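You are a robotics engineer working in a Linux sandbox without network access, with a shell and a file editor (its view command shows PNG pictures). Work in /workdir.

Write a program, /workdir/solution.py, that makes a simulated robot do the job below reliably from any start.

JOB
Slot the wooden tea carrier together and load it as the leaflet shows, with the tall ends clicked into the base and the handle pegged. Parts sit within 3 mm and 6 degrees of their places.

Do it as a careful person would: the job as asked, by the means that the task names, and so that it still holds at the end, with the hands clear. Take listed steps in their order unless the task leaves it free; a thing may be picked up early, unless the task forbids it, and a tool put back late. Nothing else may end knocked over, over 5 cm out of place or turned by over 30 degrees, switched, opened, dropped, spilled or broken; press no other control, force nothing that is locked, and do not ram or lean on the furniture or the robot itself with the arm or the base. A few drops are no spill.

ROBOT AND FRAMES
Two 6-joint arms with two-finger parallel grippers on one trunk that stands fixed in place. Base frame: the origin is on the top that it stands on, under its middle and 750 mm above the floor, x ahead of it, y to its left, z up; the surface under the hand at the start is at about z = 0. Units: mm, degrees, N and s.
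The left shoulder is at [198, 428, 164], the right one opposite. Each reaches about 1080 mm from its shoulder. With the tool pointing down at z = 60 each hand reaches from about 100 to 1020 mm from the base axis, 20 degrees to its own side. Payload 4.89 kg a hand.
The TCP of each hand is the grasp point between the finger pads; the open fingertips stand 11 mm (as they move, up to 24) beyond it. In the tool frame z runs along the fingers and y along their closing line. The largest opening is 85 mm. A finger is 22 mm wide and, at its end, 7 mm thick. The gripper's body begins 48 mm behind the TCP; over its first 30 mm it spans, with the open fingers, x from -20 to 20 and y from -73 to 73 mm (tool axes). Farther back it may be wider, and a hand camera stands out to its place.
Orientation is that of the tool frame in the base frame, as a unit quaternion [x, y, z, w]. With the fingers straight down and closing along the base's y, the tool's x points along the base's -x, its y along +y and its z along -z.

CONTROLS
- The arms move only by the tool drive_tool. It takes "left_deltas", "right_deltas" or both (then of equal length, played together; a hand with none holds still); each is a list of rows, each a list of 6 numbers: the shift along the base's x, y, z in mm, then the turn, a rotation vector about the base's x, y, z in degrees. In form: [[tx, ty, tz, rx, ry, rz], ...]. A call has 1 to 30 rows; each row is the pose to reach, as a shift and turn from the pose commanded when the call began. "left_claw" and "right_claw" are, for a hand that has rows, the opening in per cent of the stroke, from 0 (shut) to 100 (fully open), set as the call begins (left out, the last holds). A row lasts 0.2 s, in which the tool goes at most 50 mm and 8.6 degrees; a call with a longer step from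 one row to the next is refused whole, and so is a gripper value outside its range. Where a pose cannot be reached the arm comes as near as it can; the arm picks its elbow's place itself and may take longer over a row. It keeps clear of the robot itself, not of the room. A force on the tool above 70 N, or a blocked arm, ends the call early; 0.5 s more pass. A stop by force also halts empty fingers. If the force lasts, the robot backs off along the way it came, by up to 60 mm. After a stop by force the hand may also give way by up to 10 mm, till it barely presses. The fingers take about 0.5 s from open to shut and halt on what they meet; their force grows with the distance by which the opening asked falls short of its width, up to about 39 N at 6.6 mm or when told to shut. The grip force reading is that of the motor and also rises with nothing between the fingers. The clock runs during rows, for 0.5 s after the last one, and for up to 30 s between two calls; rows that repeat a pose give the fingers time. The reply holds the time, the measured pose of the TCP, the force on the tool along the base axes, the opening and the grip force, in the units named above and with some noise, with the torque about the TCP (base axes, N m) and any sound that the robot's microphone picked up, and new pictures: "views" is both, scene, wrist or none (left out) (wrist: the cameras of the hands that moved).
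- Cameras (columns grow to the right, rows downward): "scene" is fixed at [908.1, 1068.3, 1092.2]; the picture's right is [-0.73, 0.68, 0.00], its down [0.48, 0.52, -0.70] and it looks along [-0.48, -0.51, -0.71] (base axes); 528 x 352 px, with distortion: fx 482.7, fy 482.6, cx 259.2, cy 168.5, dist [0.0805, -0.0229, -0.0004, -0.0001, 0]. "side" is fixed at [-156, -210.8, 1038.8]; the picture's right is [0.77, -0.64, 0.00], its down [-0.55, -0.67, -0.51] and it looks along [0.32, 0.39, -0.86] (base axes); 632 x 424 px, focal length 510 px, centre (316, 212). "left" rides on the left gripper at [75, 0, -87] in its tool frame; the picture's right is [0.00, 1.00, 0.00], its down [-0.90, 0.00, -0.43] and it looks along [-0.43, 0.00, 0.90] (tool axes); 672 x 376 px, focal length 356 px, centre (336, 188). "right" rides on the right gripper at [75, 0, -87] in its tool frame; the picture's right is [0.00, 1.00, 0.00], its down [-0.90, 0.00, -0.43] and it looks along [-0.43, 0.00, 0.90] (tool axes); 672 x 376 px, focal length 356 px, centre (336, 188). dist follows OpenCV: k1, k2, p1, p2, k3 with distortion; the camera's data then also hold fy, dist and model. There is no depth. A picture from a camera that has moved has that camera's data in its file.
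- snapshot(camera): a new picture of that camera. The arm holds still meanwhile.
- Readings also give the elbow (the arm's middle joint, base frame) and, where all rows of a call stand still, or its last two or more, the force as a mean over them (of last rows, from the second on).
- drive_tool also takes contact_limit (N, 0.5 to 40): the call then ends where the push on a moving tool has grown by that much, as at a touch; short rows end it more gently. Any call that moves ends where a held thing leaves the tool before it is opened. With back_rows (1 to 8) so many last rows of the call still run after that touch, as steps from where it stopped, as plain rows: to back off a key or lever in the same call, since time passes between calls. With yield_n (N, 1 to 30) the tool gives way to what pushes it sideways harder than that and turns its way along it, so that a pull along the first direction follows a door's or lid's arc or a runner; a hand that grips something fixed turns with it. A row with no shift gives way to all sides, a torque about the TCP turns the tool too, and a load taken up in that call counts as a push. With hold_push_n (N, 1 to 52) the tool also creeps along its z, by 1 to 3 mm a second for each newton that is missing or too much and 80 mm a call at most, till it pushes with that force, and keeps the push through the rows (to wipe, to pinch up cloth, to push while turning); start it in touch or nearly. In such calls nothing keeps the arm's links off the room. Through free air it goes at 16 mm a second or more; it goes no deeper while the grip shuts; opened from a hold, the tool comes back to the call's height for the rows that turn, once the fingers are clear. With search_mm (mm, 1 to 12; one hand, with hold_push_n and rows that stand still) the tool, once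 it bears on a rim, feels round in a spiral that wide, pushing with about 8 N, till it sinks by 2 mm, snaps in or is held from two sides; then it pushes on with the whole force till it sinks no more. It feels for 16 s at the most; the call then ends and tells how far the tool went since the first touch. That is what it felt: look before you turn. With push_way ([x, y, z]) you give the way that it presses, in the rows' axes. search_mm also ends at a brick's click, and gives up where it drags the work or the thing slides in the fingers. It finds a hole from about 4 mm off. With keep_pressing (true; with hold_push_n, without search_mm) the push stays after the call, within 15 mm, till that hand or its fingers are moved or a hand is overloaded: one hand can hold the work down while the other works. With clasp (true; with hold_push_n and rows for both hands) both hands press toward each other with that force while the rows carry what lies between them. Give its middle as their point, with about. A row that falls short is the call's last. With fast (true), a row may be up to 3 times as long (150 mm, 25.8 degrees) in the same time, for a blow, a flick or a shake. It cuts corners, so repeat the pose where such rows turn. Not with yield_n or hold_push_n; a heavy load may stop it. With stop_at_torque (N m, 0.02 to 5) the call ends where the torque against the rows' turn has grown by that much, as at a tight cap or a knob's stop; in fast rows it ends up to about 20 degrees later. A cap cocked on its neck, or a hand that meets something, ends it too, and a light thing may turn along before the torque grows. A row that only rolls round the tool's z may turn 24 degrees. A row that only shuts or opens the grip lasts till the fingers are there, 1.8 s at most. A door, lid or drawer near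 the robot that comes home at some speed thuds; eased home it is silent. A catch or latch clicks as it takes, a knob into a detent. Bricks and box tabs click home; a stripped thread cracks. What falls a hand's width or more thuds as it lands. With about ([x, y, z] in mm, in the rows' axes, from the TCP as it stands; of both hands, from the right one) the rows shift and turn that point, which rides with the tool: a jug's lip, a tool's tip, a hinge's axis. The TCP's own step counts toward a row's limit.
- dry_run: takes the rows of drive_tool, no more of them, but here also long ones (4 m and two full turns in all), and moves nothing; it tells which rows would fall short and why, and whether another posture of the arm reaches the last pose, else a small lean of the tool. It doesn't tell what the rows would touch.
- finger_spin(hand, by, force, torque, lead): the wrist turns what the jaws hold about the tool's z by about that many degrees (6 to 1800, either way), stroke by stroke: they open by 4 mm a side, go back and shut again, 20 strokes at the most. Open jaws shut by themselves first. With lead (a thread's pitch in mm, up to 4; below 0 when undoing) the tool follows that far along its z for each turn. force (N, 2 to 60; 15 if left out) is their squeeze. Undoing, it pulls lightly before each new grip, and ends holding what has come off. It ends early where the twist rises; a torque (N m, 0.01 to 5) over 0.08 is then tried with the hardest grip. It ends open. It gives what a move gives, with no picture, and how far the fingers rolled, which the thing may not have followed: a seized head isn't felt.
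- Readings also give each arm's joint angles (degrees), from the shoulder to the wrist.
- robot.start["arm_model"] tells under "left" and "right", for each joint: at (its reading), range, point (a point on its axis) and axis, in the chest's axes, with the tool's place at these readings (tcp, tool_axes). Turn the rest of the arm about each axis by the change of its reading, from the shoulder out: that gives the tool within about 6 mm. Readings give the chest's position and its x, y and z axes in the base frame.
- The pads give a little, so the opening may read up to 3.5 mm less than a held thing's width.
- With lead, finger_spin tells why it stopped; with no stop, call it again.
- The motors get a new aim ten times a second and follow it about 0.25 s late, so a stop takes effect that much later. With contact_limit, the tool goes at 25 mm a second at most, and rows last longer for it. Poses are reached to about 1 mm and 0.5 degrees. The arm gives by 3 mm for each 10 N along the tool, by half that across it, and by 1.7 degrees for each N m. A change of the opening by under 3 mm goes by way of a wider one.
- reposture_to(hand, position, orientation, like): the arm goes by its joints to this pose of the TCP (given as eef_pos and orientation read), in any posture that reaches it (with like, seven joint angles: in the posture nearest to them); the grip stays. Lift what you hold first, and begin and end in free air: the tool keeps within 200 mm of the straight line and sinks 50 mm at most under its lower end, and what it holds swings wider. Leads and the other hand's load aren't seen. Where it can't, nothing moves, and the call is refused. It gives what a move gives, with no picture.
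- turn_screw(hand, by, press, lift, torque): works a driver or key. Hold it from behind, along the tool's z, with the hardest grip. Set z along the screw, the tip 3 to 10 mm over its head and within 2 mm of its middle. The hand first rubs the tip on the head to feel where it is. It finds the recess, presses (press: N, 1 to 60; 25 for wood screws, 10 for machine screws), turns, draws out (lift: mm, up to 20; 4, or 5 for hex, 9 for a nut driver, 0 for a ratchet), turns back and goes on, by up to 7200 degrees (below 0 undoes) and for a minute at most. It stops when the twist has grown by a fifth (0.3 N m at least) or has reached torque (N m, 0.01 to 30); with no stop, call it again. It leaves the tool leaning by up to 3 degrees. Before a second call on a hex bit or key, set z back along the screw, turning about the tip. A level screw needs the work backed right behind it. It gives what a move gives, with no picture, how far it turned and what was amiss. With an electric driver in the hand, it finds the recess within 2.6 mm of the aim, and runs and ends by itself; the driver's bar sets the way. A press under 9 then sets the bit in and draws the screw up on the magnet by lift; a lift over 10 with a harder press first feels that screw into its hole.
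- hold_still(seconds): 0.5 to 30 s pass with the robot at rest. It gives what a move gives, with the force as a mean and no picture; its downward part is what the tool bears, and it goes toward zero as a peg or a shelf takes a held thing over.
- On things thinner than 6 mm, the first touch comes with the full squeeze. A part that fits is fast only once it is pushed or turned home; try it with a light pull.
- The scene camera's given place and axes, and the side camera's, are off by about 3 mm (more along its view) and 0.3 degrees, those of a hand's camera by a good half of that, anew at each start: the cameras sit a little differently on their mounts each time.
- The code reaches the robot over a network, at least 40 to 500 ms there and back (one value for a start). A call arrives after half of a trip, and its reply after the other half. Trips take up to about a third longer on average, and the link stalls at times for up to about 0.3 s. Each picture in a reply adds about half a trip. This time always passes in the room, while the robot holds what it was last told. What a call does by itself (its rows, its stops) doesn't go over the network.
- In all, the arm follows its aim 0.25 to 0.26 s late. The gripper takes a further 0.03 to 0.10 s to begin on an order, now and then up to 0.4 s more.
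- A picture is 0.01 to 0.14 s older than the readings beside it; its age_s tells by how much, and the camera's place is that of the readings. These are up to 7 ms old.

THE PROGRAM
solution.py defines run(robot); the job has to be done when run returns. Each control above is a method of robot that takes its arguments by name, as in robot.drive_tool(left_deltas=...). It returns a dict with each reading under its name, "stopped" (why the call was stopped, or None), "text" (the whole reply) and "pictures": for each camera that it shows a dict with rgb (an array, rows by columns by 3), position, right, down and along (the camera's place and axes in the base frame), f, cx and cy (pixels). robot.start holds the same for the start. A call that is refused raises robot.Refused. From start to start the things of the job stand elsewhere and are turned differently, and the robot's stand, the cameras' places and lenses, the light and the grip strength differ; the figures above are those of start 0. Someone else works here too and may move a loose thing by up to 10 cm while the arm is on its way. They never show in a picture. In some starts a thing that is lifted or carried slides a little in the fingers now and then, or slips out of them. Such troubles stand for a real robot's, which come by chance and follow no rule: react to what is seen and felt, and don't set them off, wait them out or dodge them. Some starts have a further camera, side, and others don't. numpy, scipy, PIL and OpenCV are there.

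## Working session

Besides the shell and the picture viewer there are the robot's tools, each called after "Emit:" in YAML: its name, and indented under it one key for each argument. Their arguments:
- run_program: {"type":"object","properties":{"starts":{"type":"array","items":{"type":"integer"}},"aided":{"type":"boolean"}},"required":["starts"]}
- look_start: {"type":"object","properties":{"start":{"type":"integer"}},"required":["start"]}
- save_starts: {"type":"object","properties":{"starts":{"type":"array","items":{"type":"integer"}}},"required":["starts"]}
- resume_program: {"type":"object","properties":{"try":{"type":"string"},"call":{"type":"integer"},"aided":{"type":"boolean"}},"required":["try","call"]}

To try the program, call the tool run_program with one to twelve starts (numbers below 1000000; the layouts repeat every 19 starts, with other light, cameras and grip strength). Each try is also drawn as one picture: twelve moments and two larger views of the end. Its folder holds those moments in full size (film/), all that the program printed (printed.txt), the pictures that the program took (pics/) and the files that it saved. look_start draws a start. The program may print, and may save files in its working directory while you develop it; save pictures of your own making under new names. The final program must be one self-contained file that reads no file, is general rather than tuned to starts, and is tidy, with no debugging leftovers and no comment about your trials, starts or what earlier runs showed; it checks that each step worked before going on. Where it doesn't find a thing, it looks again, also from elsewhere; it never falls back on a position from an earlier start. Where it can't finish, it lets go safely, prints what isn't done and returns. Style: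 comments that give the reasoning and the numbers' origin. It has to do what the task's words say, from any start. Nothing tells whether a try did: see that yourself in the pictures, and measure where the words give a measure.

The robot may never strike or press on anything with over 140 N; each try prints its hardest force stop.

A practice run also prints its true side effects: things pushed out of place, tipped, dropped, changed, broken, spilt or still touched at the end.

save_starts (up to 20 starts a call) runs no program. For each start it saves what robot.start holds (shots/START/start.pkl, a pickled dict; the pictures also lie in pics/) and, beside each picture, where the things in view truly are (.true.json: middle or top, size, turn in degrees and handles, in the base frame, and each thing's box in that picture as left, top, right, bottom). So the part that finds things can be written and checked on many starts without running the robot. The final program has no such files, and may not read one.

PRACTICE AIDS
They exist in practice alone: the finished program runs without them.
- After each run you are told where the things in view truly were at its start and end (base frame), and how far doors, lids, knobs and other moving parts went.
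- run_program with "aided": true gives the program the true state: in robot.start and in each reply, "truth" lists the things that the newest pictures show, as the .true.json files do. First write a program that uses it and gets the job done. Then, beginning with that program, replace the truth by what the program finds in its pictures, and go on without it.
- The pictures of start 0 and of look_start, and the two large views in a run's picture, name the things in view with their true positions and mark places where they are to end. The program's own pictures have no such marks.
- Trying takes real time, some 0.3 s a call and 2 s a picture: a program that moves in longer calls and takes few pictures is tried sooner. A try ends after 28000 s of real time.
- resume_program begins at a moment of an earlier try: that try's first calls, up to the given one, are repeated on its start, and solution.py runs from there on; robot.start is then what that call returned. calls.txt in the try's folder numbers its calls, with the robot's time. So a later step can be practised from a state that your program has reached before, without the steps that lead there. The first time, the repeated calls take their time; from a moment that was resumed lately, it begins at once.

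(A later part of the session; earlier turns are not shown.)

```bash
cd /workdir; cat dev/log.py | head -150; cat dev/off.py
```

```text
# ---- development log (not part of the final program) ----
import pickle, time, base64, zlib, io, traceback, builtins
np.set_printoptions(precision=1, suppress=True, linewidth=200)
LOG = None
def log(*a):
    global LOG
    LOG = LOG or open('log.txt', 'a')
    builtins.print(*a, file=LOG, flush=True)
def print(*a):
    log('>>', *a)
    if a[0].startswith('Giving up'): log(traceback.format_exc())
    if 'is in its place' not in a[0] and SAID.get(a[0][:40], 0) < 2: builtins.print(f'#{Counting.it.n}', a[0][:110])
    SAID[a[0][:40]] = SAID.get(a[0][:40], 0) + 1
SAID = {}
def pp(T): return np.r_[T[:3,3],Rotation.from_matrix(T[:3,:3]).as_euler('ZYX',degrees=True)].round(1)
class Counting:
    def __init__(s, robot, n=0): s.r, s.n, s.start, s.Refused, s.seen = robot, n, robot.start, robot.Refused, {}; Counting.it = s; s.t0 = time.time(); s.truths = {}
    def __getattr__(s, name):
        f = getattr(s.r, name)
        def call(**k):
            out = f(**k); s.n += 1; s.last = out
            if name != 'snapshot':
                a = 'left' if 'left_deltas' in k else 'right'
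                extra = [l for l in out['text'].splitlines() if ':' not in l[:24] or l.startswith(('heard', 'stopped', 'note'))]
                log(f'   #{s.n} t{out["time_s"]:.0f}', a[0], len(k[a + '_deltas']), {q: v for q, v in k.items() if 'deltas' not in q} or '', np.array(out[a + '_eef_pos']), 'F', np.array(out[a + '_force']), 'gap', out[a + '_finger_gap'], *extra)
            else:
                log(f'   #{s.n} snap', k['camera'])
                if out.get('truth'): s.truths[s.n] = out['truth']; pickle.dump(out['truth'], open(f'truth_{s.n}.pkl', 'wb'))
            return out
        return call
def _named():
    g = {k: v for k, v in globals().items() if isinstance(v, (type, Shape, Thing)) and getattr(v, '__module__', None) == Thing.__module__}
    return g
def save_state(job):
    ids = {id(v): k for k, v in _named().items()}; ids[id(job.rig.robot)] = 'ROBOT'
    class P(pickle.Pickler):
        def persistent_id(s, o): return ids.get(id(o))
    pics = {k: {q: v for q, v in p.items() if q != 'rgb'} for k, p in job.rig.robot.start['pictures'].items()}
    with open(f'state_{job.rig.robot.n}.pkl', 'wb') as f: P(f).dump((job, pics))
def load_state(robot, data):
    g = dict(_named(), ROBOT=robot)
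    class U(pickle.Unpickler):
        def persistent_load(s, k): return g[k]
    job, pics = U(io.BytesIO(data)).load()
    robot.start = dict(robot.start, pictures={k: dict(p, rgb=np.zeros((376, 672, 3), np.uint8)) for k, p in pics.items()})
    return job
def shot(view, members, things, name, s=2):
    im = cv2.resize(view.rgb[:, :, ::-1], None, fx=s, fy=s, interpolation=cv2.INTER_CUBIC)
    P, _, _ = edges_in(view, list(members), things)
    for p in (view.project(P) + .5) * s - .5: cv2.circle(im, tuple(np.round(p * 8).astype(int)), 6, (0, 255, 0), -1, cv2.LINE_AA, 3)
    cv2.imwrite(name + '.jpg', im[::-1, ::-1])
def wrapped(cls, name):
    def deco(g):
        f = getattr(cls, name); setattr(cls, name, lambda *a, **k: g(f, *a, **k))
    return deco
@wrapped(Job, 'step')
def _(f, s):
    Counting.it.job = s; save_state(s); log(f'== step at #{s.rig.robot.n} real {time.time() - s.rig.robot.t0:.0f}s cpu {time.process_time():.0f}s'); return f(s)
@wrapped(Hands, 'grasp')
def _(f, s, plan, r):
    log('GRASP', plan.thing.name, pp(plan.thing.pose), plan.arm.name, 'grip', pp(plan.grip.tool), *(('to', plan.place.host.name, pp(plan.place.at), 'drop', plan.place.drop) if plan.place else ['rough']))
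    h = f(s, plan, r); log(' grasped at', pp(plan.thing.pose), 'hold off', untwist(h @ plan.grip.tool)); return h
def dump(name, obj):
    ids = {id(v): k for k, v in _named().items()}; ids[id(Counting.it)] = 'ROBOT'
    class P(pickle.Pickler):
        def persistent_id(s, o): return ids.get(id(o))
    with open(name + '.pkl', 'wb') as f: P(f).dump(obj)
View.__getstate__ = lambda s: {k: v for k, v in s.__dict__.items() if k not in ('rgb', 'light', 'field')}
def _copy_view(s): v = object.__new__(View); v.__dict__.update(s.__dict__); return v
View.__copy__ = _copy_view
@wrapped(Eyes, 'look')
def _(f, s, arm):
    v = f(s, arm); v.call = s.rig.robot.n; v.position = np.array(s.rig.robot.last['pictures'][arm.name]['position']); return v
def truth_line(thing, views):
    "true offset of a thing from the base, beside the believed one"
    ts = [t for v in views for t in Counting.it.truths.get(v.call, ())]
    base = [t for t in ts if t['name'] == 'grooved base']; b = [t for t in Counting.it.job.rig.things if t.shape is BASE][0]
    ts = [t for t in ts if thing.name.split()[-1] in t['name'].split()[1:] and norm(np.array(t['centre']) - thing.middle) < 30]
    if not ts or not base: return ''
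    t = min(ts, key=lambda t: norm(np.array(t['centre']) - thing.middle))
    R = pose(yaw=yaw_of(b.pose))[:3, :3]
    true = R.T @ (np.array(t['centre']) - base[-1]['centre']); mine = R.T @ (thing.middle - b.middle)
    return f"TRUE {true} tilt {t['tilt']} yaw {wrap(t['yaw'] - base[-1]['yaw'], 180):.0f} mine-true {mine - true} tilt {tilt_of(thing.pose):.1f}"
@wrapped(Hands, 'measure')
def _(f, s, plan, views, **k):
    dump(f'm{s.rig.robot.n}', (s, plan, views, k))
    g, h = plan.arm.grip, plan.place.host.pose; f(s, plan, views, **k); T = s.rig.things
    log(f' measured m{s.rig.robot.n}', plan.thing.name, len(views), 'slip', untwist(plan.arm.grip @ inv(g)), 'host', untwist(inv(h) @ plan.place.host.pose)[[0, 1, 2, 5]], 'sup', np.array([100 * support([v], [plan.thing], T) for v in views]).astype(int), 'goal', pp(inv(plan.goal) @ plan.thing.pose), truth_line(plan.thing, views))
    for k, v in enumerate(views): shot(v, plan.place.host.group + [plan.thing], T, f'm{s.rig.robot.n}_{k}')
for _name in ('lower', 'slide', 'peg'):
    @wrapped(Hands, _name)
    def _(f, s, plan, _name=_name):
        ok = f(s, plan); log(' ', _name, ok, pp(inv(plan.goal) @ plan.thing.pose)); return ok
@wrapped(Hands, 'peg_top')
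def _(f, s, plan):
    h = f(s, plan); log(' peg top', round(h, 1)); return h
@wrapped(Job, 'error_of')
def _(f, s, thing, views):
    dump(f'c{s.rig.robot.n}_{thing.name[:3]}', (s, thing, views))
    e = f(s, thing, views)
    log(f' error c{s.rig.robot.n}', thing.name, len(views), None if e is None else round(e, 2), pp(inv(s.carrier[0].pose @ s.places[thing]) @ thing.pose)[:4], 'sup', round(support(views, [thing], s.rig.things), 2), truth_line(thing, views))
    for k, v in enumerate(views): shot(v, s.carrier, s.rig.things, f'c{s.rig.robot.n}_{k}')
    return e
@wrapped(Job, 'mend')
def _(f, s, thing):
    print(f'mend {thing.name} {s.errors.get(thing, 0):.2f}'); f(s, thing)
@wrapped(Eyes, 'confirm')
def _(f, s, group, views, *a):
    b = group[0].pose; ok = f(s, group, views, *a)
    log(' confirm', group[0].name, ok, untwist(inv(b) @ group[0].pose)[[0, 1, 5]], round(support(views, group, s.rig.things), 2)); return ok
def truth_near(thing, views):
    ts = [t for v in views for t in Counting.it.truths.get(v.call, ()) if thing.name.split()[-1] in t['name'].split()[1:] and 'rack' not in t['name']]
    t = min(ts, key=lambda t: norm(np.array(t['centre']) - thing.middle) - 300 * (t['tilt'] > 8), default=None)
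    return t and f"TRUE {t['centre']} tilt {t['tilt']} yaw {t['yaw']} mine-true {thing.middle - t['centre']}"
_fit_fallen = fit_fallen
def fit_fallen(views, thing, things, region, hints, random):
    name = f'f{Counting.it.n}'; dump(name, (thing, things, views, region)); pickle.dump(hints, open(name + "h.pkl", "wb")); t0 = time.process_time()
    score = _fit_fallen(views, thing, things, region, hints, random)
    log(' fallen', name, thing.name, len(views), f'score {score:.2f} cpu {time.process_time() - t0:.0f}', thing.middle, f'tilt {tilt_of(thing.pose):.0f}', truth_near(thing, views))
    for k, v in enumerate(views[:3]): shot(v, [thing], things, f'{name}_{k}')
    return score
@wrapped(Hands, 'hand_over')
def _(f, s, give, take):
    log('HANDOVER', give.thing.name, pp(give.goal), 'taker grip', pp(take.grip.tool)); f(s, give, take)
@wrapped(Eyes, 'survey')
def _(f, s):
    f(s)
    for t in s.rig.things:
        if t is t.group[0]: log(' found', t.name, pp(t.pose))
    for a in s.rig.arms: log(' eye', a.name, untwist(a.eye), round(a.level, 1))
_run = run
def run(robot):
    if 'BLOB' in globals():
        robot = Counting(robot, CALL); job = load_state(robot, zlib.decompress(base64.b64decode(BLOB))); job.rig.read(robot.start)
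        Eyes.survey = lambda s: None
        globals()['Job'] = lambda robot: job
    else:
        robot = Counting(robot)
    try: _run(robot)
    finally: log(f'== end at #{robot.n} real {time.time() - robot.t0:.0f}s cpu {time.process_time():.0f}s')
"offline access to logged states and dumps: job=state(run,call); obj=undump(run,name)"
import warnings; warnings.simplefilter('ignore')
import os; os.environ['OMP_NUM_THREADS']='1'
exec(open('/workdir/dev/vt.py').read())
import io, re
def _un(run, name):
    n=int(run.split('start')[1]); rb=FakeRobot(n%19)
    g={k:v for k,v in globals().items() if isinstance(v,(type,Shape,Thing))}; g['ROBOT']=rb
    class U(pickle.Unpickler):
        def persistent_load(s,k): return g[k]
    return U(open(f'/workdir/runs/{run}/{name}.pkl','rb')).load()
def state(run, call): return _un(run,f'state_{call}')[0]
_pics={}
def revive(run, v):
    if run not in _pics: _pics[run]={f[:-5]+'.png':np.array((lambda p:p.get('camera',p))(json.load(open(f)))['position']) for f in glob.glob(f'/workdir/runs/{run}/pics/*.json') if '.true' not in f}
    c=[f for f,p in _pics[run].items() if norm(p-v.position)<0.3]
    num=lambda f:int(f.split('/')[-1].split('_')[0])
    f=min(c,key=lambda f:(round(norm(_pics[run][f]-v.position),2),abs(num(f)-1.06*v.call)))
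    v.rgb=cv2.imread(f)[:,:,::-1].copy(); v.light=LINEAR[v.rgb]; v.field=edge_field(v.rgb); v.file=f
def undump(run, name):
    o=_un(run,name)
    for v in o[2]: revive(run,v)
    return o
def truth_at(run, call): return load(f'/workdir/runs/{run}/truth_{call}.pkl')
def views_of(run, first=0, last=10**6, rig=None):
    "the hand pictures of a run as Views (arm gaps open), by call number"
    n=int(run.split('start')[1]); rb=FakeRobot(n%19); rig=rig or Rig(rb); views={}
    for a in rig.arms: a.tool=moved(a.tool,(420-a.tool[2,3])*Z); a.q=a.solve(a.tool)[0]
    for f in sorted(glob.glob(f'/workdir/runs/{run}/pics/*.png')):
        k=int(f.split('/')[-1].split('_')[0])
        if k==0 or k>last: continue
        arm=[a for a in rig.arms if a.name in f.split('/')[-1]][0]
        p=dict(rb.start['pictures'][arm.name]); p.update(pic_of(f))
        arm.tool=camera_pose(p)@inv(arm.lens); arm.q=arm.solve(arm.tool)[0]
        if k>=first: views[k]=View(arm,rig.other(arm),p)
    return rig,views
```

```bash
cd /workdir; cat src/d_vision.py
```

```text
# ---------------------------------------------------------------------------------------------
# Seeing: edge models fitted to the hand cameras' pictures
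# ---------------------------------------------------------------------------------------------

LINEAR = ((np.arange(256) / 255) ** 2.2).astype(np.float32)  # grey levels as light


def edge_field(rgb):
    """Edge directions as doubled angles, so that an edge's two polarities agree. Contrast is
    relative, for shaded parts to count, and saturates well above the picture's grain."""
    levels = cv2.GaussianBlur(np.log(rgb.astype(np.float32) + 14), (0, 0), 0.8)
    gx, gy = (cv2.Sobel(levels, -1, *order, ksize=3) / 8 for order in ((1, 0), (0, 1)))
    xx, yy, xy = (np.sum(a * b, 2) for a, b in ((gx, gx), (gy, gy), (gx, gy)))
    floor = max(0.06 ** 2, 9 * np.median(xx + yy))
    return np.dstack([xx - yy, 2 * xy]) / (xx + yy + floor)[..., None]


class Sight:
    """What a hand's camera can see from a tool pose, with both arms in its way."""

    def __init__(self, arm, other, tool, q, picture):
        self.arm, self.mount, self.correction = arm, tool @ arm.lens, arm.eye
        self.f, self.size = picture["f"], np.array(picture["rgb"].shape[1::-1])
        self.centre = np.array([picture["cx"], picture["cy"]]) - 0.5  # as an array index
        self.hands = [Thing(hand_shape(round(arm.gap)), tool),
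                      Thing(hand_shape(round(other.gap)), other.tool)]
        self.links = np.concatenate(arm.link_balls(q)[0][:3] + other.link_balls(other.q)[0], 1)[0]

    @property
    def camera(self):
        return self.mount @ self.correction

    def project(self, points):
        """Array indices (column, row) of points; far outside for those behind the camera."""
        local = apply(inv(self.camera), points)
        return self.centre + self.f * local[..., :2] / np.maximum(local[..., 2:], 1e-3)

    def inside(self, pixels, border=2):
        return np.all((pixels > border) & (pixels < self.size - 1 - border), -1)

    def sees(self, points, things, own=None):
        """Which points are in the picture and not behind the robot or one of the things."""
        seen = self.inside(self.project(points), 5)
        seen[seen] = in_sight(self.camera[:3, 3], points[seen], [*self.hands, *things], self.links, own)
        return seen


class View(Sight):
    """A hand camera's picture."""

    def __init__(self, arm, other, picture):
        super().__init__(arm, other, arm.tool, arm.q, picture)
        self.rgb = np.ascontiguousarray(picture["rgb"])
        self.light = LINEAR[self.rgb]
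        self.field = edge_field(self.rgb)

    def blurred(self, pixels):
        view = copy.copy(self)
        view.field = cv2.GaussianBlur(self.field, (0, 0), pixels)
        return view

    def edge_peaks(self, pixels, normals, reach):
        """Along each normal, the offsets and strengths of the four clearest colour steps."""
        offsets = np.arange(-reach - 1.5, reach + 1.6, 0.5)
        grid = pixels[:, None] + offsets[:, None] * normals[:, None]
        along = normals[:, None, ::-1] * (1, -1)
        profile = sum(cv2.remap(self.light, (grid + k * along).astype(np.float32), None,
                                cv2.INTER_CUBIC, borderMode=cv2.BORDER_REPLICATE) for k in (-1, 0, 1)) / 3
        profile = np.maximum(profile, 0)
        # A step is placed in linear light, where blur does not shift it, and weighed in grey levels.
        rise = norm(profile[:, 2:] - profile[:, :-2])
        grey = norm(np.sqrt(profile[:, 2:] + 0.002) - np.sqrt(profile[:, :-2] + 0.002))
        before, at, after = rise[:, :-2], rise[:, 1:-1], rise[:, 2:]
        strength = np.where((at >= before) & (at > after), grey[:, 1:-1], 0)
        where = offsets[2:-2] + 0.25 * (before - after) / np.minimum(before - 2 * at + after, -1e-9)
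        best = np.argsort(-strength, 1)[:, :4]
        return np.take_along_axis(where, best, 1), np.take_along_axis(strength, best, 1)


def in_sight(eye, points, things, balls, own=None):
    """Which points the eye sees past the things and the balls. The points lie on `own`."""
    seen = np.ones(len(points), bool)
    rays = points - eye
    lengths = norm(rays)
    rays = rays / lengths[:, None]

    def passing(centres):
        """How near each ray comes to each centre."""
        ahead = (centres - eye) @ rays.T
        nearest = np.clip(ahead, 0, lengths)
        return np.sqrt(np.maximum(norm(centres - eye)[:, None] ** 2 - nearest * (2 * ahead - nearest), 0))

    if len(balls):
        seen &= np.all(passing(balls[:, :3]) > balls[:, 3:], 0)
    for thing in things:
        near = seen & (passing(thing.middle[None])[0] < thing.shape.radius)
        if near.any():
            to_thing = inv(thing.pose)
            local = apply(to_thing, eye), apply(to_thing, points[near])
            grow = 1.5 if thing is not own else -4.0 if thing.shape.round else -1.0
            seen[near] = ~np.any([solid.hides(*local, grow) for solid in thing.shape.solids], 0)
    return seen


def edges_in(view, members, things):
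    """Points and tangents of the members' edges that the view shows apart from each other."""
    found = []
    for number, thing in enumerate(members):
        points, tangents, edge = thing.shape.edges_seen_from(apply(inv(thing.pose), view.camera[:3, 3]))
        # A peg's shaft is dark, and does not show against the table.
        seen = (points[:, 2] > PEG_SHAFT) | (thing.shape is not PEG or thing.pose[2, 3] > 60)
        points = apply(thing.pose, points)
        seen &= view.sees(points, {*things, *members}, thing)
        found.append(np.c_[points, tangents @ thing.pose[:3, :3].T, edge + 1000 * number][seen])
    found = np.vstack(found)
    pixels = view.project(found[:, :3])
    ahead = view.project(found[:, :3] + found[:, 3:6]) - pixels
    scale = view.f / norm(found[:, :3] - view.camera[:3, 3])
    keep = norm(ahead) > 0.25 * scale  # not seen end-on
    return found[keep, :3], found[keep, 3:6], found[keep, 6]


def picture_normals(view, points, tangents):
    pixels = view.project(points)
    return pixels, unit(view.project(points + tangents) - pixels)[..., ::-1] * (1, -1)


class Body:
    """Things that move as one in a fit. `spread` is how far they may be off: shifts and turns
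    in the axes of `frame`. Riders move along, but their edges do not count."""

    def __init__(self, members, spread=(1,) * 6, frame=None, riders=()):
        self.members, self.spread = members, np.maximum(spread, 1e-3)
        # Rebuilt from six numbers, since rounding errors in a rotation would grow from fit to fit.
        self.frame = self.prior = twist(untwist(members[0].pose if frame is None else frame))
        self.offsets = {thing: twist(untwist(inv(self.frame) @ thing.pose)) for thing in (*members, *riders)}

    def shift(self, step):
        self.place(self.frame @ twist(step))

    def place(self, frame):
        self.frame = frame
        for thing, offset in self.offsets.items():
            thing.pose = frame @ offset


def levelled(group):
    """The body of the carrier or of a rack, set flat on the table. In a fit it may rise by
    about 1 mm, as the arms' readings are off by that much from place to place."""
    loose = [thing for thing in group if thing.shape.round or thing.shape is BAR]
    body = Body([thing for thing in group if thing not in loose], [4, 4, 1, 0.1, 0.1, 2], riders=loose)
    body.prior = pose(*body.frame[:2, 3], 0, yaw_of(body.frame))
    body.place(body.prior)
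    return body


class Mount:
    """Views whose cameras move as one in a fit, by about so many mm and degrees."""

    def __init__(self, views, shift=2.0, turn=0.35):  # what mounts and readings are off by
        self.views, self.spread = views, np.repeat([shift, turn], 3)
        self.frame = self.prior = np.eye(4)

    def shift(self, step):
        self.frame = self.frame @ twist(step)
        for view in self.views:
            view.correction = view.correction @ twist(step)


def mounts_for(views, arm):
    """Lets each view shift by itself, so that it tells only how things stand to each other. The
    views of `arm` stay nearly as they are: they tie the things to that arm's readings."""
    return [Mount([view], 0.2, 0.05) if view.arm is arm else Mount([view]) for view in views]


def fit(views, bodies, things, mounts=(), doubt=(2.0, 1.0, 0.5)):
    """Moves the bodies and the mounts until the bodies' edges lie on those in the views. `doubt`
    is how many pixels the edges may be off, round by round."""
    movers = [*bodies, *mounts]
    spread = np.concatenate([mover.spread for mover in movers])
    for blur in doubt:
        sightings = []
        for body, view in itertools.product(bodies, views):
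            points, tangents, edges = edges_in(view, body.members, things)
            if len(points):
                pixels, normals = picture_normals(view, points, tangents)
                offsets, strengths = view.edge_peaks(pixels, normals, np.ceil(2.5 * blur + 0.5))
                sightings.append((body, view, apply(inv(body.frame), points), normals,
                                  np.sum(pixels * normals, 1)[:, None] + offsets,
                                  strengths ** 2 / (strengths ** 2 + 0.04 ** 2) * (strengths + 0.1),
                                  crowded(pixels, normals, edges)))
        for _ in range(6):
            off = np.concatenate([untwist(inv(mover.prior) @ mover.frame) for mover in movers])
            normal, right = np.diag(spread ** -2.0), -off / spread ** 2
            for body, view, local, normals, peaks, strengths, crowd in sightings:
                to_camera = inv(view.camera) @ body.frame
                seen = apply(to_camera, local)
                pixels = view.centre + view.f * seen[:, :2] / seen[:, 2:]
                misses = peaks - np.sum(pixels * normals, 1)[:, None]
                likely = strengths * np.exp(-0.5 * (misses / blur) ** 2)
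                miss = np.take_along_axis(misses, likely.argmax(1)[:, None], 1)[:, 0]
                weight = likely.max(1) / (likely.max(1) + 0.05) * np.where(crowd, 0.15, 1) / (0.3 + blur) ** 2
                slope = view.f / seen[:, 2:] * np.c_[normals, -np.sum(normals * seen[:, :2], 1) / seen[:, 2]]
                in_body = slope @ to_camera[:3, :3]
                rows = np.zeros((len(miss), len(movers), 6))
                rows[:, movers.index(body)] = np.c_[in_body, np.radians(np.cross(local, in_body))]
                for mount in mounts:
                    if view in mount.views:
                        rows[:, movers.index(mount)] = -np.c_[slope, np.radians(np.cross(seen, slope))]
                rows = rows.reshape(len(miss), -1)
                normal += rows.T * weight @ rows
                right += rows.T @ (weight * miss)
            for mover, step in zip(movers, np.linalg.solve(normal, right).reshape(-1, 6)):
                mover.shift(step)


def crowded(pixels, normals, edges):
    """Which edge points have another edge running beside them, too near to tell the two apart."""
    first, second = cKDTree(pixels).query_pairs(7, output_type="ndarray").T
    beside = ((edges[first] != edges[second]) & (np.abs(np.sum(normals[first] * normals[second], 1)) > 0.95)
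              & (np.abs(np.sum((pixels[first] - pixels[second]) * normals[first], 1)) < 2.2)
              & (np.abs(np.sum((pixels[first] - pixels[second]) * normals[first], 1)) > 0.5))
    return np.isin(np.arange(len(pixels)), np.r_[first[beside], second[beside]])


def agreement(view, points, tangents, changes, shown=True):
    """How well the picture's edges run along the given ones after each of the pose changes:
    the sum over the points that are shown and in the picture, from -1 to 1 each, and their number."""
    sums, counts = np.zeros((2, len(changes)))
    shown = np.broadcast_to(shown, (len(changes), len(points)))
    to_camera = (inv(view.camera) @ changes).astype(np.float32)
    points, tangents = np.c_[points, np.ones(len(points))].T.astype(np.float32), tangents.T.astype(np.float32)
    for start in range(0, len(changes), 2000):
        part = np.s_[start:start + 2000]
        p, t = to_camera[part, :3] @ points, to_camera[part, :3, :3] @ tangents
        depth = np.maximum(p[:, 2], 1e-3)
        u, v = p[:, 0] / depth, p[:, 1] / depth
        du, dv = t[:, 0] - u * t[:, 2], t[:, 1] - v * t[:, 2]
        u, v = (np.float32(c) + np.float32(view.f) * w for c, w in zip(view.centre, (u, v)))
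        found = cv2.remap(view.field, u, v, cv2.INTER_LINEAR)
        seen = shown[part] & (u > 0) & (u < view.size[0] - 1) & (v > 0) & (v < view.size[1] - 1)
        sums[part] = np.sum(seen * (found[..., 0] * (dv * dv - du * du) - found[..., 1] * 2 * du * dv)
                            / (du * du + dv * dv + 1e-6), 1)
        counts[part] = np.sum(seen, 1)
    return sums, counts


def grid_of(ranges, steps):
    """Pose changes on a grid: six half-ranges and steps, for shifts and turns."""
    axes = [np.arange(-(r // s), r // s + 0.5) * s if r else [0.0] for r, s in zip(ranges, steps)]
    return twist(np.stack(np.meshgrid(*axes, indexing="ij"), -1).reshape(-1, 6))


def scan(views, body, things, ranges, pixels=1.5):
    """Puts the body at the pose on a grid where its edges agree best, so that a fit does not
    settle on a neighbouring edge."""
    middle = body.members[0].middle
    step = pixels * min(norm(view.camera[:3, 3] - middle) / view.f for view in views)
    lever = max(norm(t.middle - body.frame[:3, 3]) + 0.7 * t.shape.radius for t in body.members)
    changes = grid_of(ranges, [step] * 3 + [np.degrees(step / lever)] * 3)
    frames = body.frame @ changes
    total = np.zeros((2, len(frames)))
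    for view in views:
        points, tangents, _ = edges_in(view, body.members, things)
        if len(points):
            few = np.s_[::1 + len(points) // 160]
            total += agreement(view.blurred(pixels / 2), points[few], tangents[few], frames @ inv(body.frame))
    # Long edges agree as well after a shift along them, so of near equals the nearer one wins.
    scores = total[0] / (total[1] + 10) - 0.03 * norm(changes[:, :3, 3]) / max(*ranges[:3], 1)
    body.place(frames[scores.argmax()])
    body.prior = body.frame


def support(views, members, things):
    """The mean agreement of the members' edges with the views where they now stand; it tends
    to 0 where few of them are in sight."""
    total = np.zeros(2)
    for view in views:
        points, tangents, _ = edges_in(view, members, things)
        if len(points):
            total += np.ravel(agreement(view, points, tangents, np.eye(4)[None]))
    return total[0] / (total[1] + 8)
```

```bash
cd /workdir; python - <<'E'
import cv2,numpy as np
r='runs/038_start119/'
ims=[cv2.imread(r+f) for f in ('m267_0.jpg','m267_1.jpg','m267_2.jpg','m281_1.jpg')]
ims=[cv2.resize(i,None,fx=.75,fy=.75,interpolation=cv2.INTER_AREA) for i in ims]
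cv2.imwrite('/tmp/a.png',np.vstack([np.hstack(ims[:2]),np.hstack(ims[2:])]))
E
grep -n "def find_in_hand" -A32 src/e_find.py; grep -n "BAR = " -B3 -A12 src/a_geometry.py
```

```text
228:def find_in_hand(views, body, things):
229-    """Puts a held thing, whose body has the tool's frame, where it shows best. Between the pads
230-    it can only slide and turn in their plane; a small slide is likelier than a large one."""
231-    start, swing, tried = body.frame, body.spread[4], []
232-    for ranges, pixels in (([8, 0, 8, 0, 1.5 * swing, 0], 2.5), ([24, 0, 18, 0, 12 * swing, 0], 4.5)):
233-        body.place(start)
234-        scan(views, body, things, ranges, pixels)
235-        scan(views, body, things, [2, 0, 2, 0, swing / 2, 0], 1.2)
236-        tried.append((support(views, body.members, things) - 0.1 * len(tried), body.frame))
237-        if tried[0][0] > SURE:
238-            break
239-    body.place(max(tried, key=lambda option: option[0])[1])
240-    body.prior = body.frame
241-
242-
243-# ---------------------------------------------------------------------------------------------
244-# Finding a thing that has fallen, and may lie any way up on anything
245-# ---------------------------------------------------------------------------------------------
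246-
247-def out_of_place(view, things):
248-    """For each pixel, from 0 to 1, how unlike it is to the known thing that should show there.
249-    Darker does not count, for that is mostly shadow."""
250-    behind = np.zeros(view.size[::-1], np.int32)
251-    solids = [(apply(thing.pose, solid.corners), number)
252-              for number, thing in enumerate(things, 1) for solid in thing.shape.solids]
253-    for corners, number in sorted(solids, key=lambda solid: solid[0][:, 2].max()):
254-        if apply(inv(view.camera), corners)[:, 2].min() > 5:
255-            cv2.fillConvexPoly(behind, cv2.convexHull(np.round(view.project(corners)).astype(np.int32)), number)
256-    red, green, blue = np.log(cv2.GaussianBlur(view.rgb, (0, 0), 0.7) + 14.0).transpose(2, 0, 1)
257-    colours, odds = np.dstack([red - green, green - blue, red]), np.zeros(behind.shape)
258-    for number in np.unique(behind):
259-        off = colours[behind == number] - np.median(colours[behind == number], 0)
260-        usual = np.maximum(3.7 * np.median(np.abs(off), 0), (0.07, 0.09, 0.45))  # 2.5 deviations
```

View /tmp/a.png

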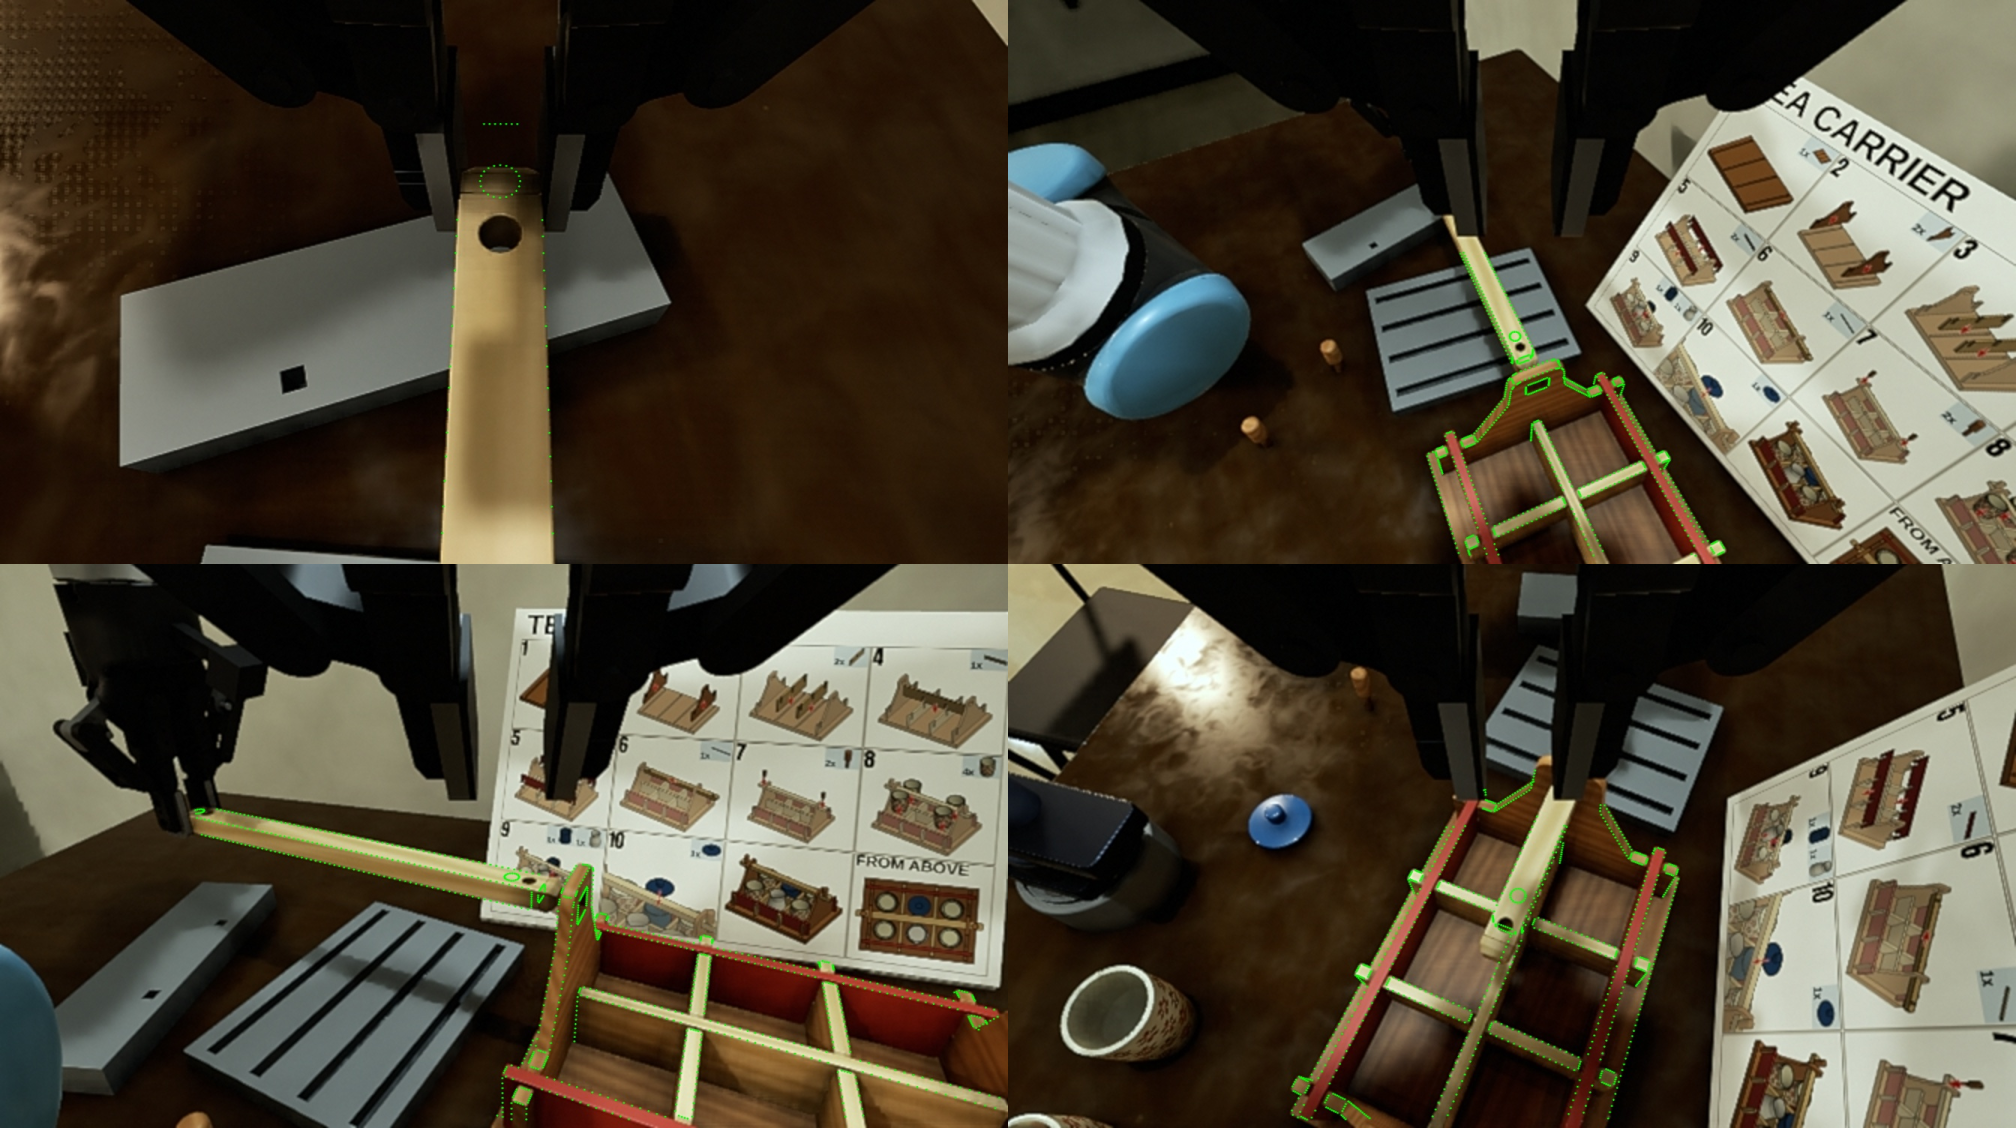

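```bash
cd /workdir; grep -n "BAR" src/a_geometry.py src/e_find.py src/f_eyes.py src/g_plan.py | cut -c1-200; grep -n "handle bar" -A8 src/a_geometry.py | head -40
```

```text
src/a_geometry.py:273:RACK_FLOOR, BAR_REST = 5.0, 24.0  # where boards stand in their racks and the bar lies on its own
src/a_geometry.py:379:BASE, TALL_END, BAR, LEAFLET = grooved_base(), tall_end(), handle_bar(), leaflet()
src/a_geometry.py:386:BAR_RACK = rack("bar rack", 110, 36, BAR_REST)
src/e_find.py:16:         **dict.fromkeys((CROSS, CENTRE, BAR), ((0.12, 1.1), (-0.02, 0.4)))}
src/e_find.py:123:        Kit([(BAR, pose(z=BAR_REST))], [38], 180), Kit([(BAR_RACK, HERE)], [24], 180),
src/e_find.py:390:    frames = [at @ pose(roll=roll) for at in search.best(6) for roll in (0, 90 if shape is BAR else 180)]
src/e_find.py:414:    if shape is BAR and at[2, 2] < 0:
src/f_eyes.py:161:            bar = [thing for thing in rig.things if thing.shape is BAR]
src/f_eyes.py:162:            self.find(kit, views, around([bar[0].middle], 150) if kit.shape is BAR_RACK else TABLE)
src/g_plan.py:74:    if shape is BAR:       # by the 31 mm that stay outside the tall end, or by the middle
src/g_plan.py:127:    if shape is BAR:
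src/g_plan.py:149:                upright = (shape in (BAR, *CROCKERY) and tool[2, 2] < -0.4 and abs(tool[2, 1]) < 0.5
src/g_plan.py:150:                           and np.min(balls[:, 2] - balls[:, 3]) > (-3 if shape is BAR else 4))
src/g_plan.py:351:        if thing.shape is BAR:
src/g_plan.py:352:            return [Place(rack, pose(z=BAR_REST), [pose(z=BAR_REST + 20)])
src/g_plan.py:353:                    for rack in self.rig.things if rack.shape is BAR_RACK]
src/g_plan.py:368:        places, drop = [], 4 if shape is BAR or tilt_of(posture) > 1 else 0  # the fingers may reach lower
332:    return Shape("handle bar", [block(-146, 146, -9, 9, 0, 14)],
333-                 balls_along([(-141, 0, 7), (141, 0, 7)], 9, 12), edges,
334-                 rings=[(x, 4.4, 14, -1, 1) for x in (-PEG_HOLE, PEG_HOLE)])
335-
336-
337-def rack(name, half_x, half_y, height, slots=(), half_slot=0):
338-    """A block with 10 mm slots along x; only the edges of its top show."""
339-    edges = outline_edges(mirrored([(half_x, -half_y), (half_x, half_y)]), 2, 0, height)
340-    for y in slots:
```

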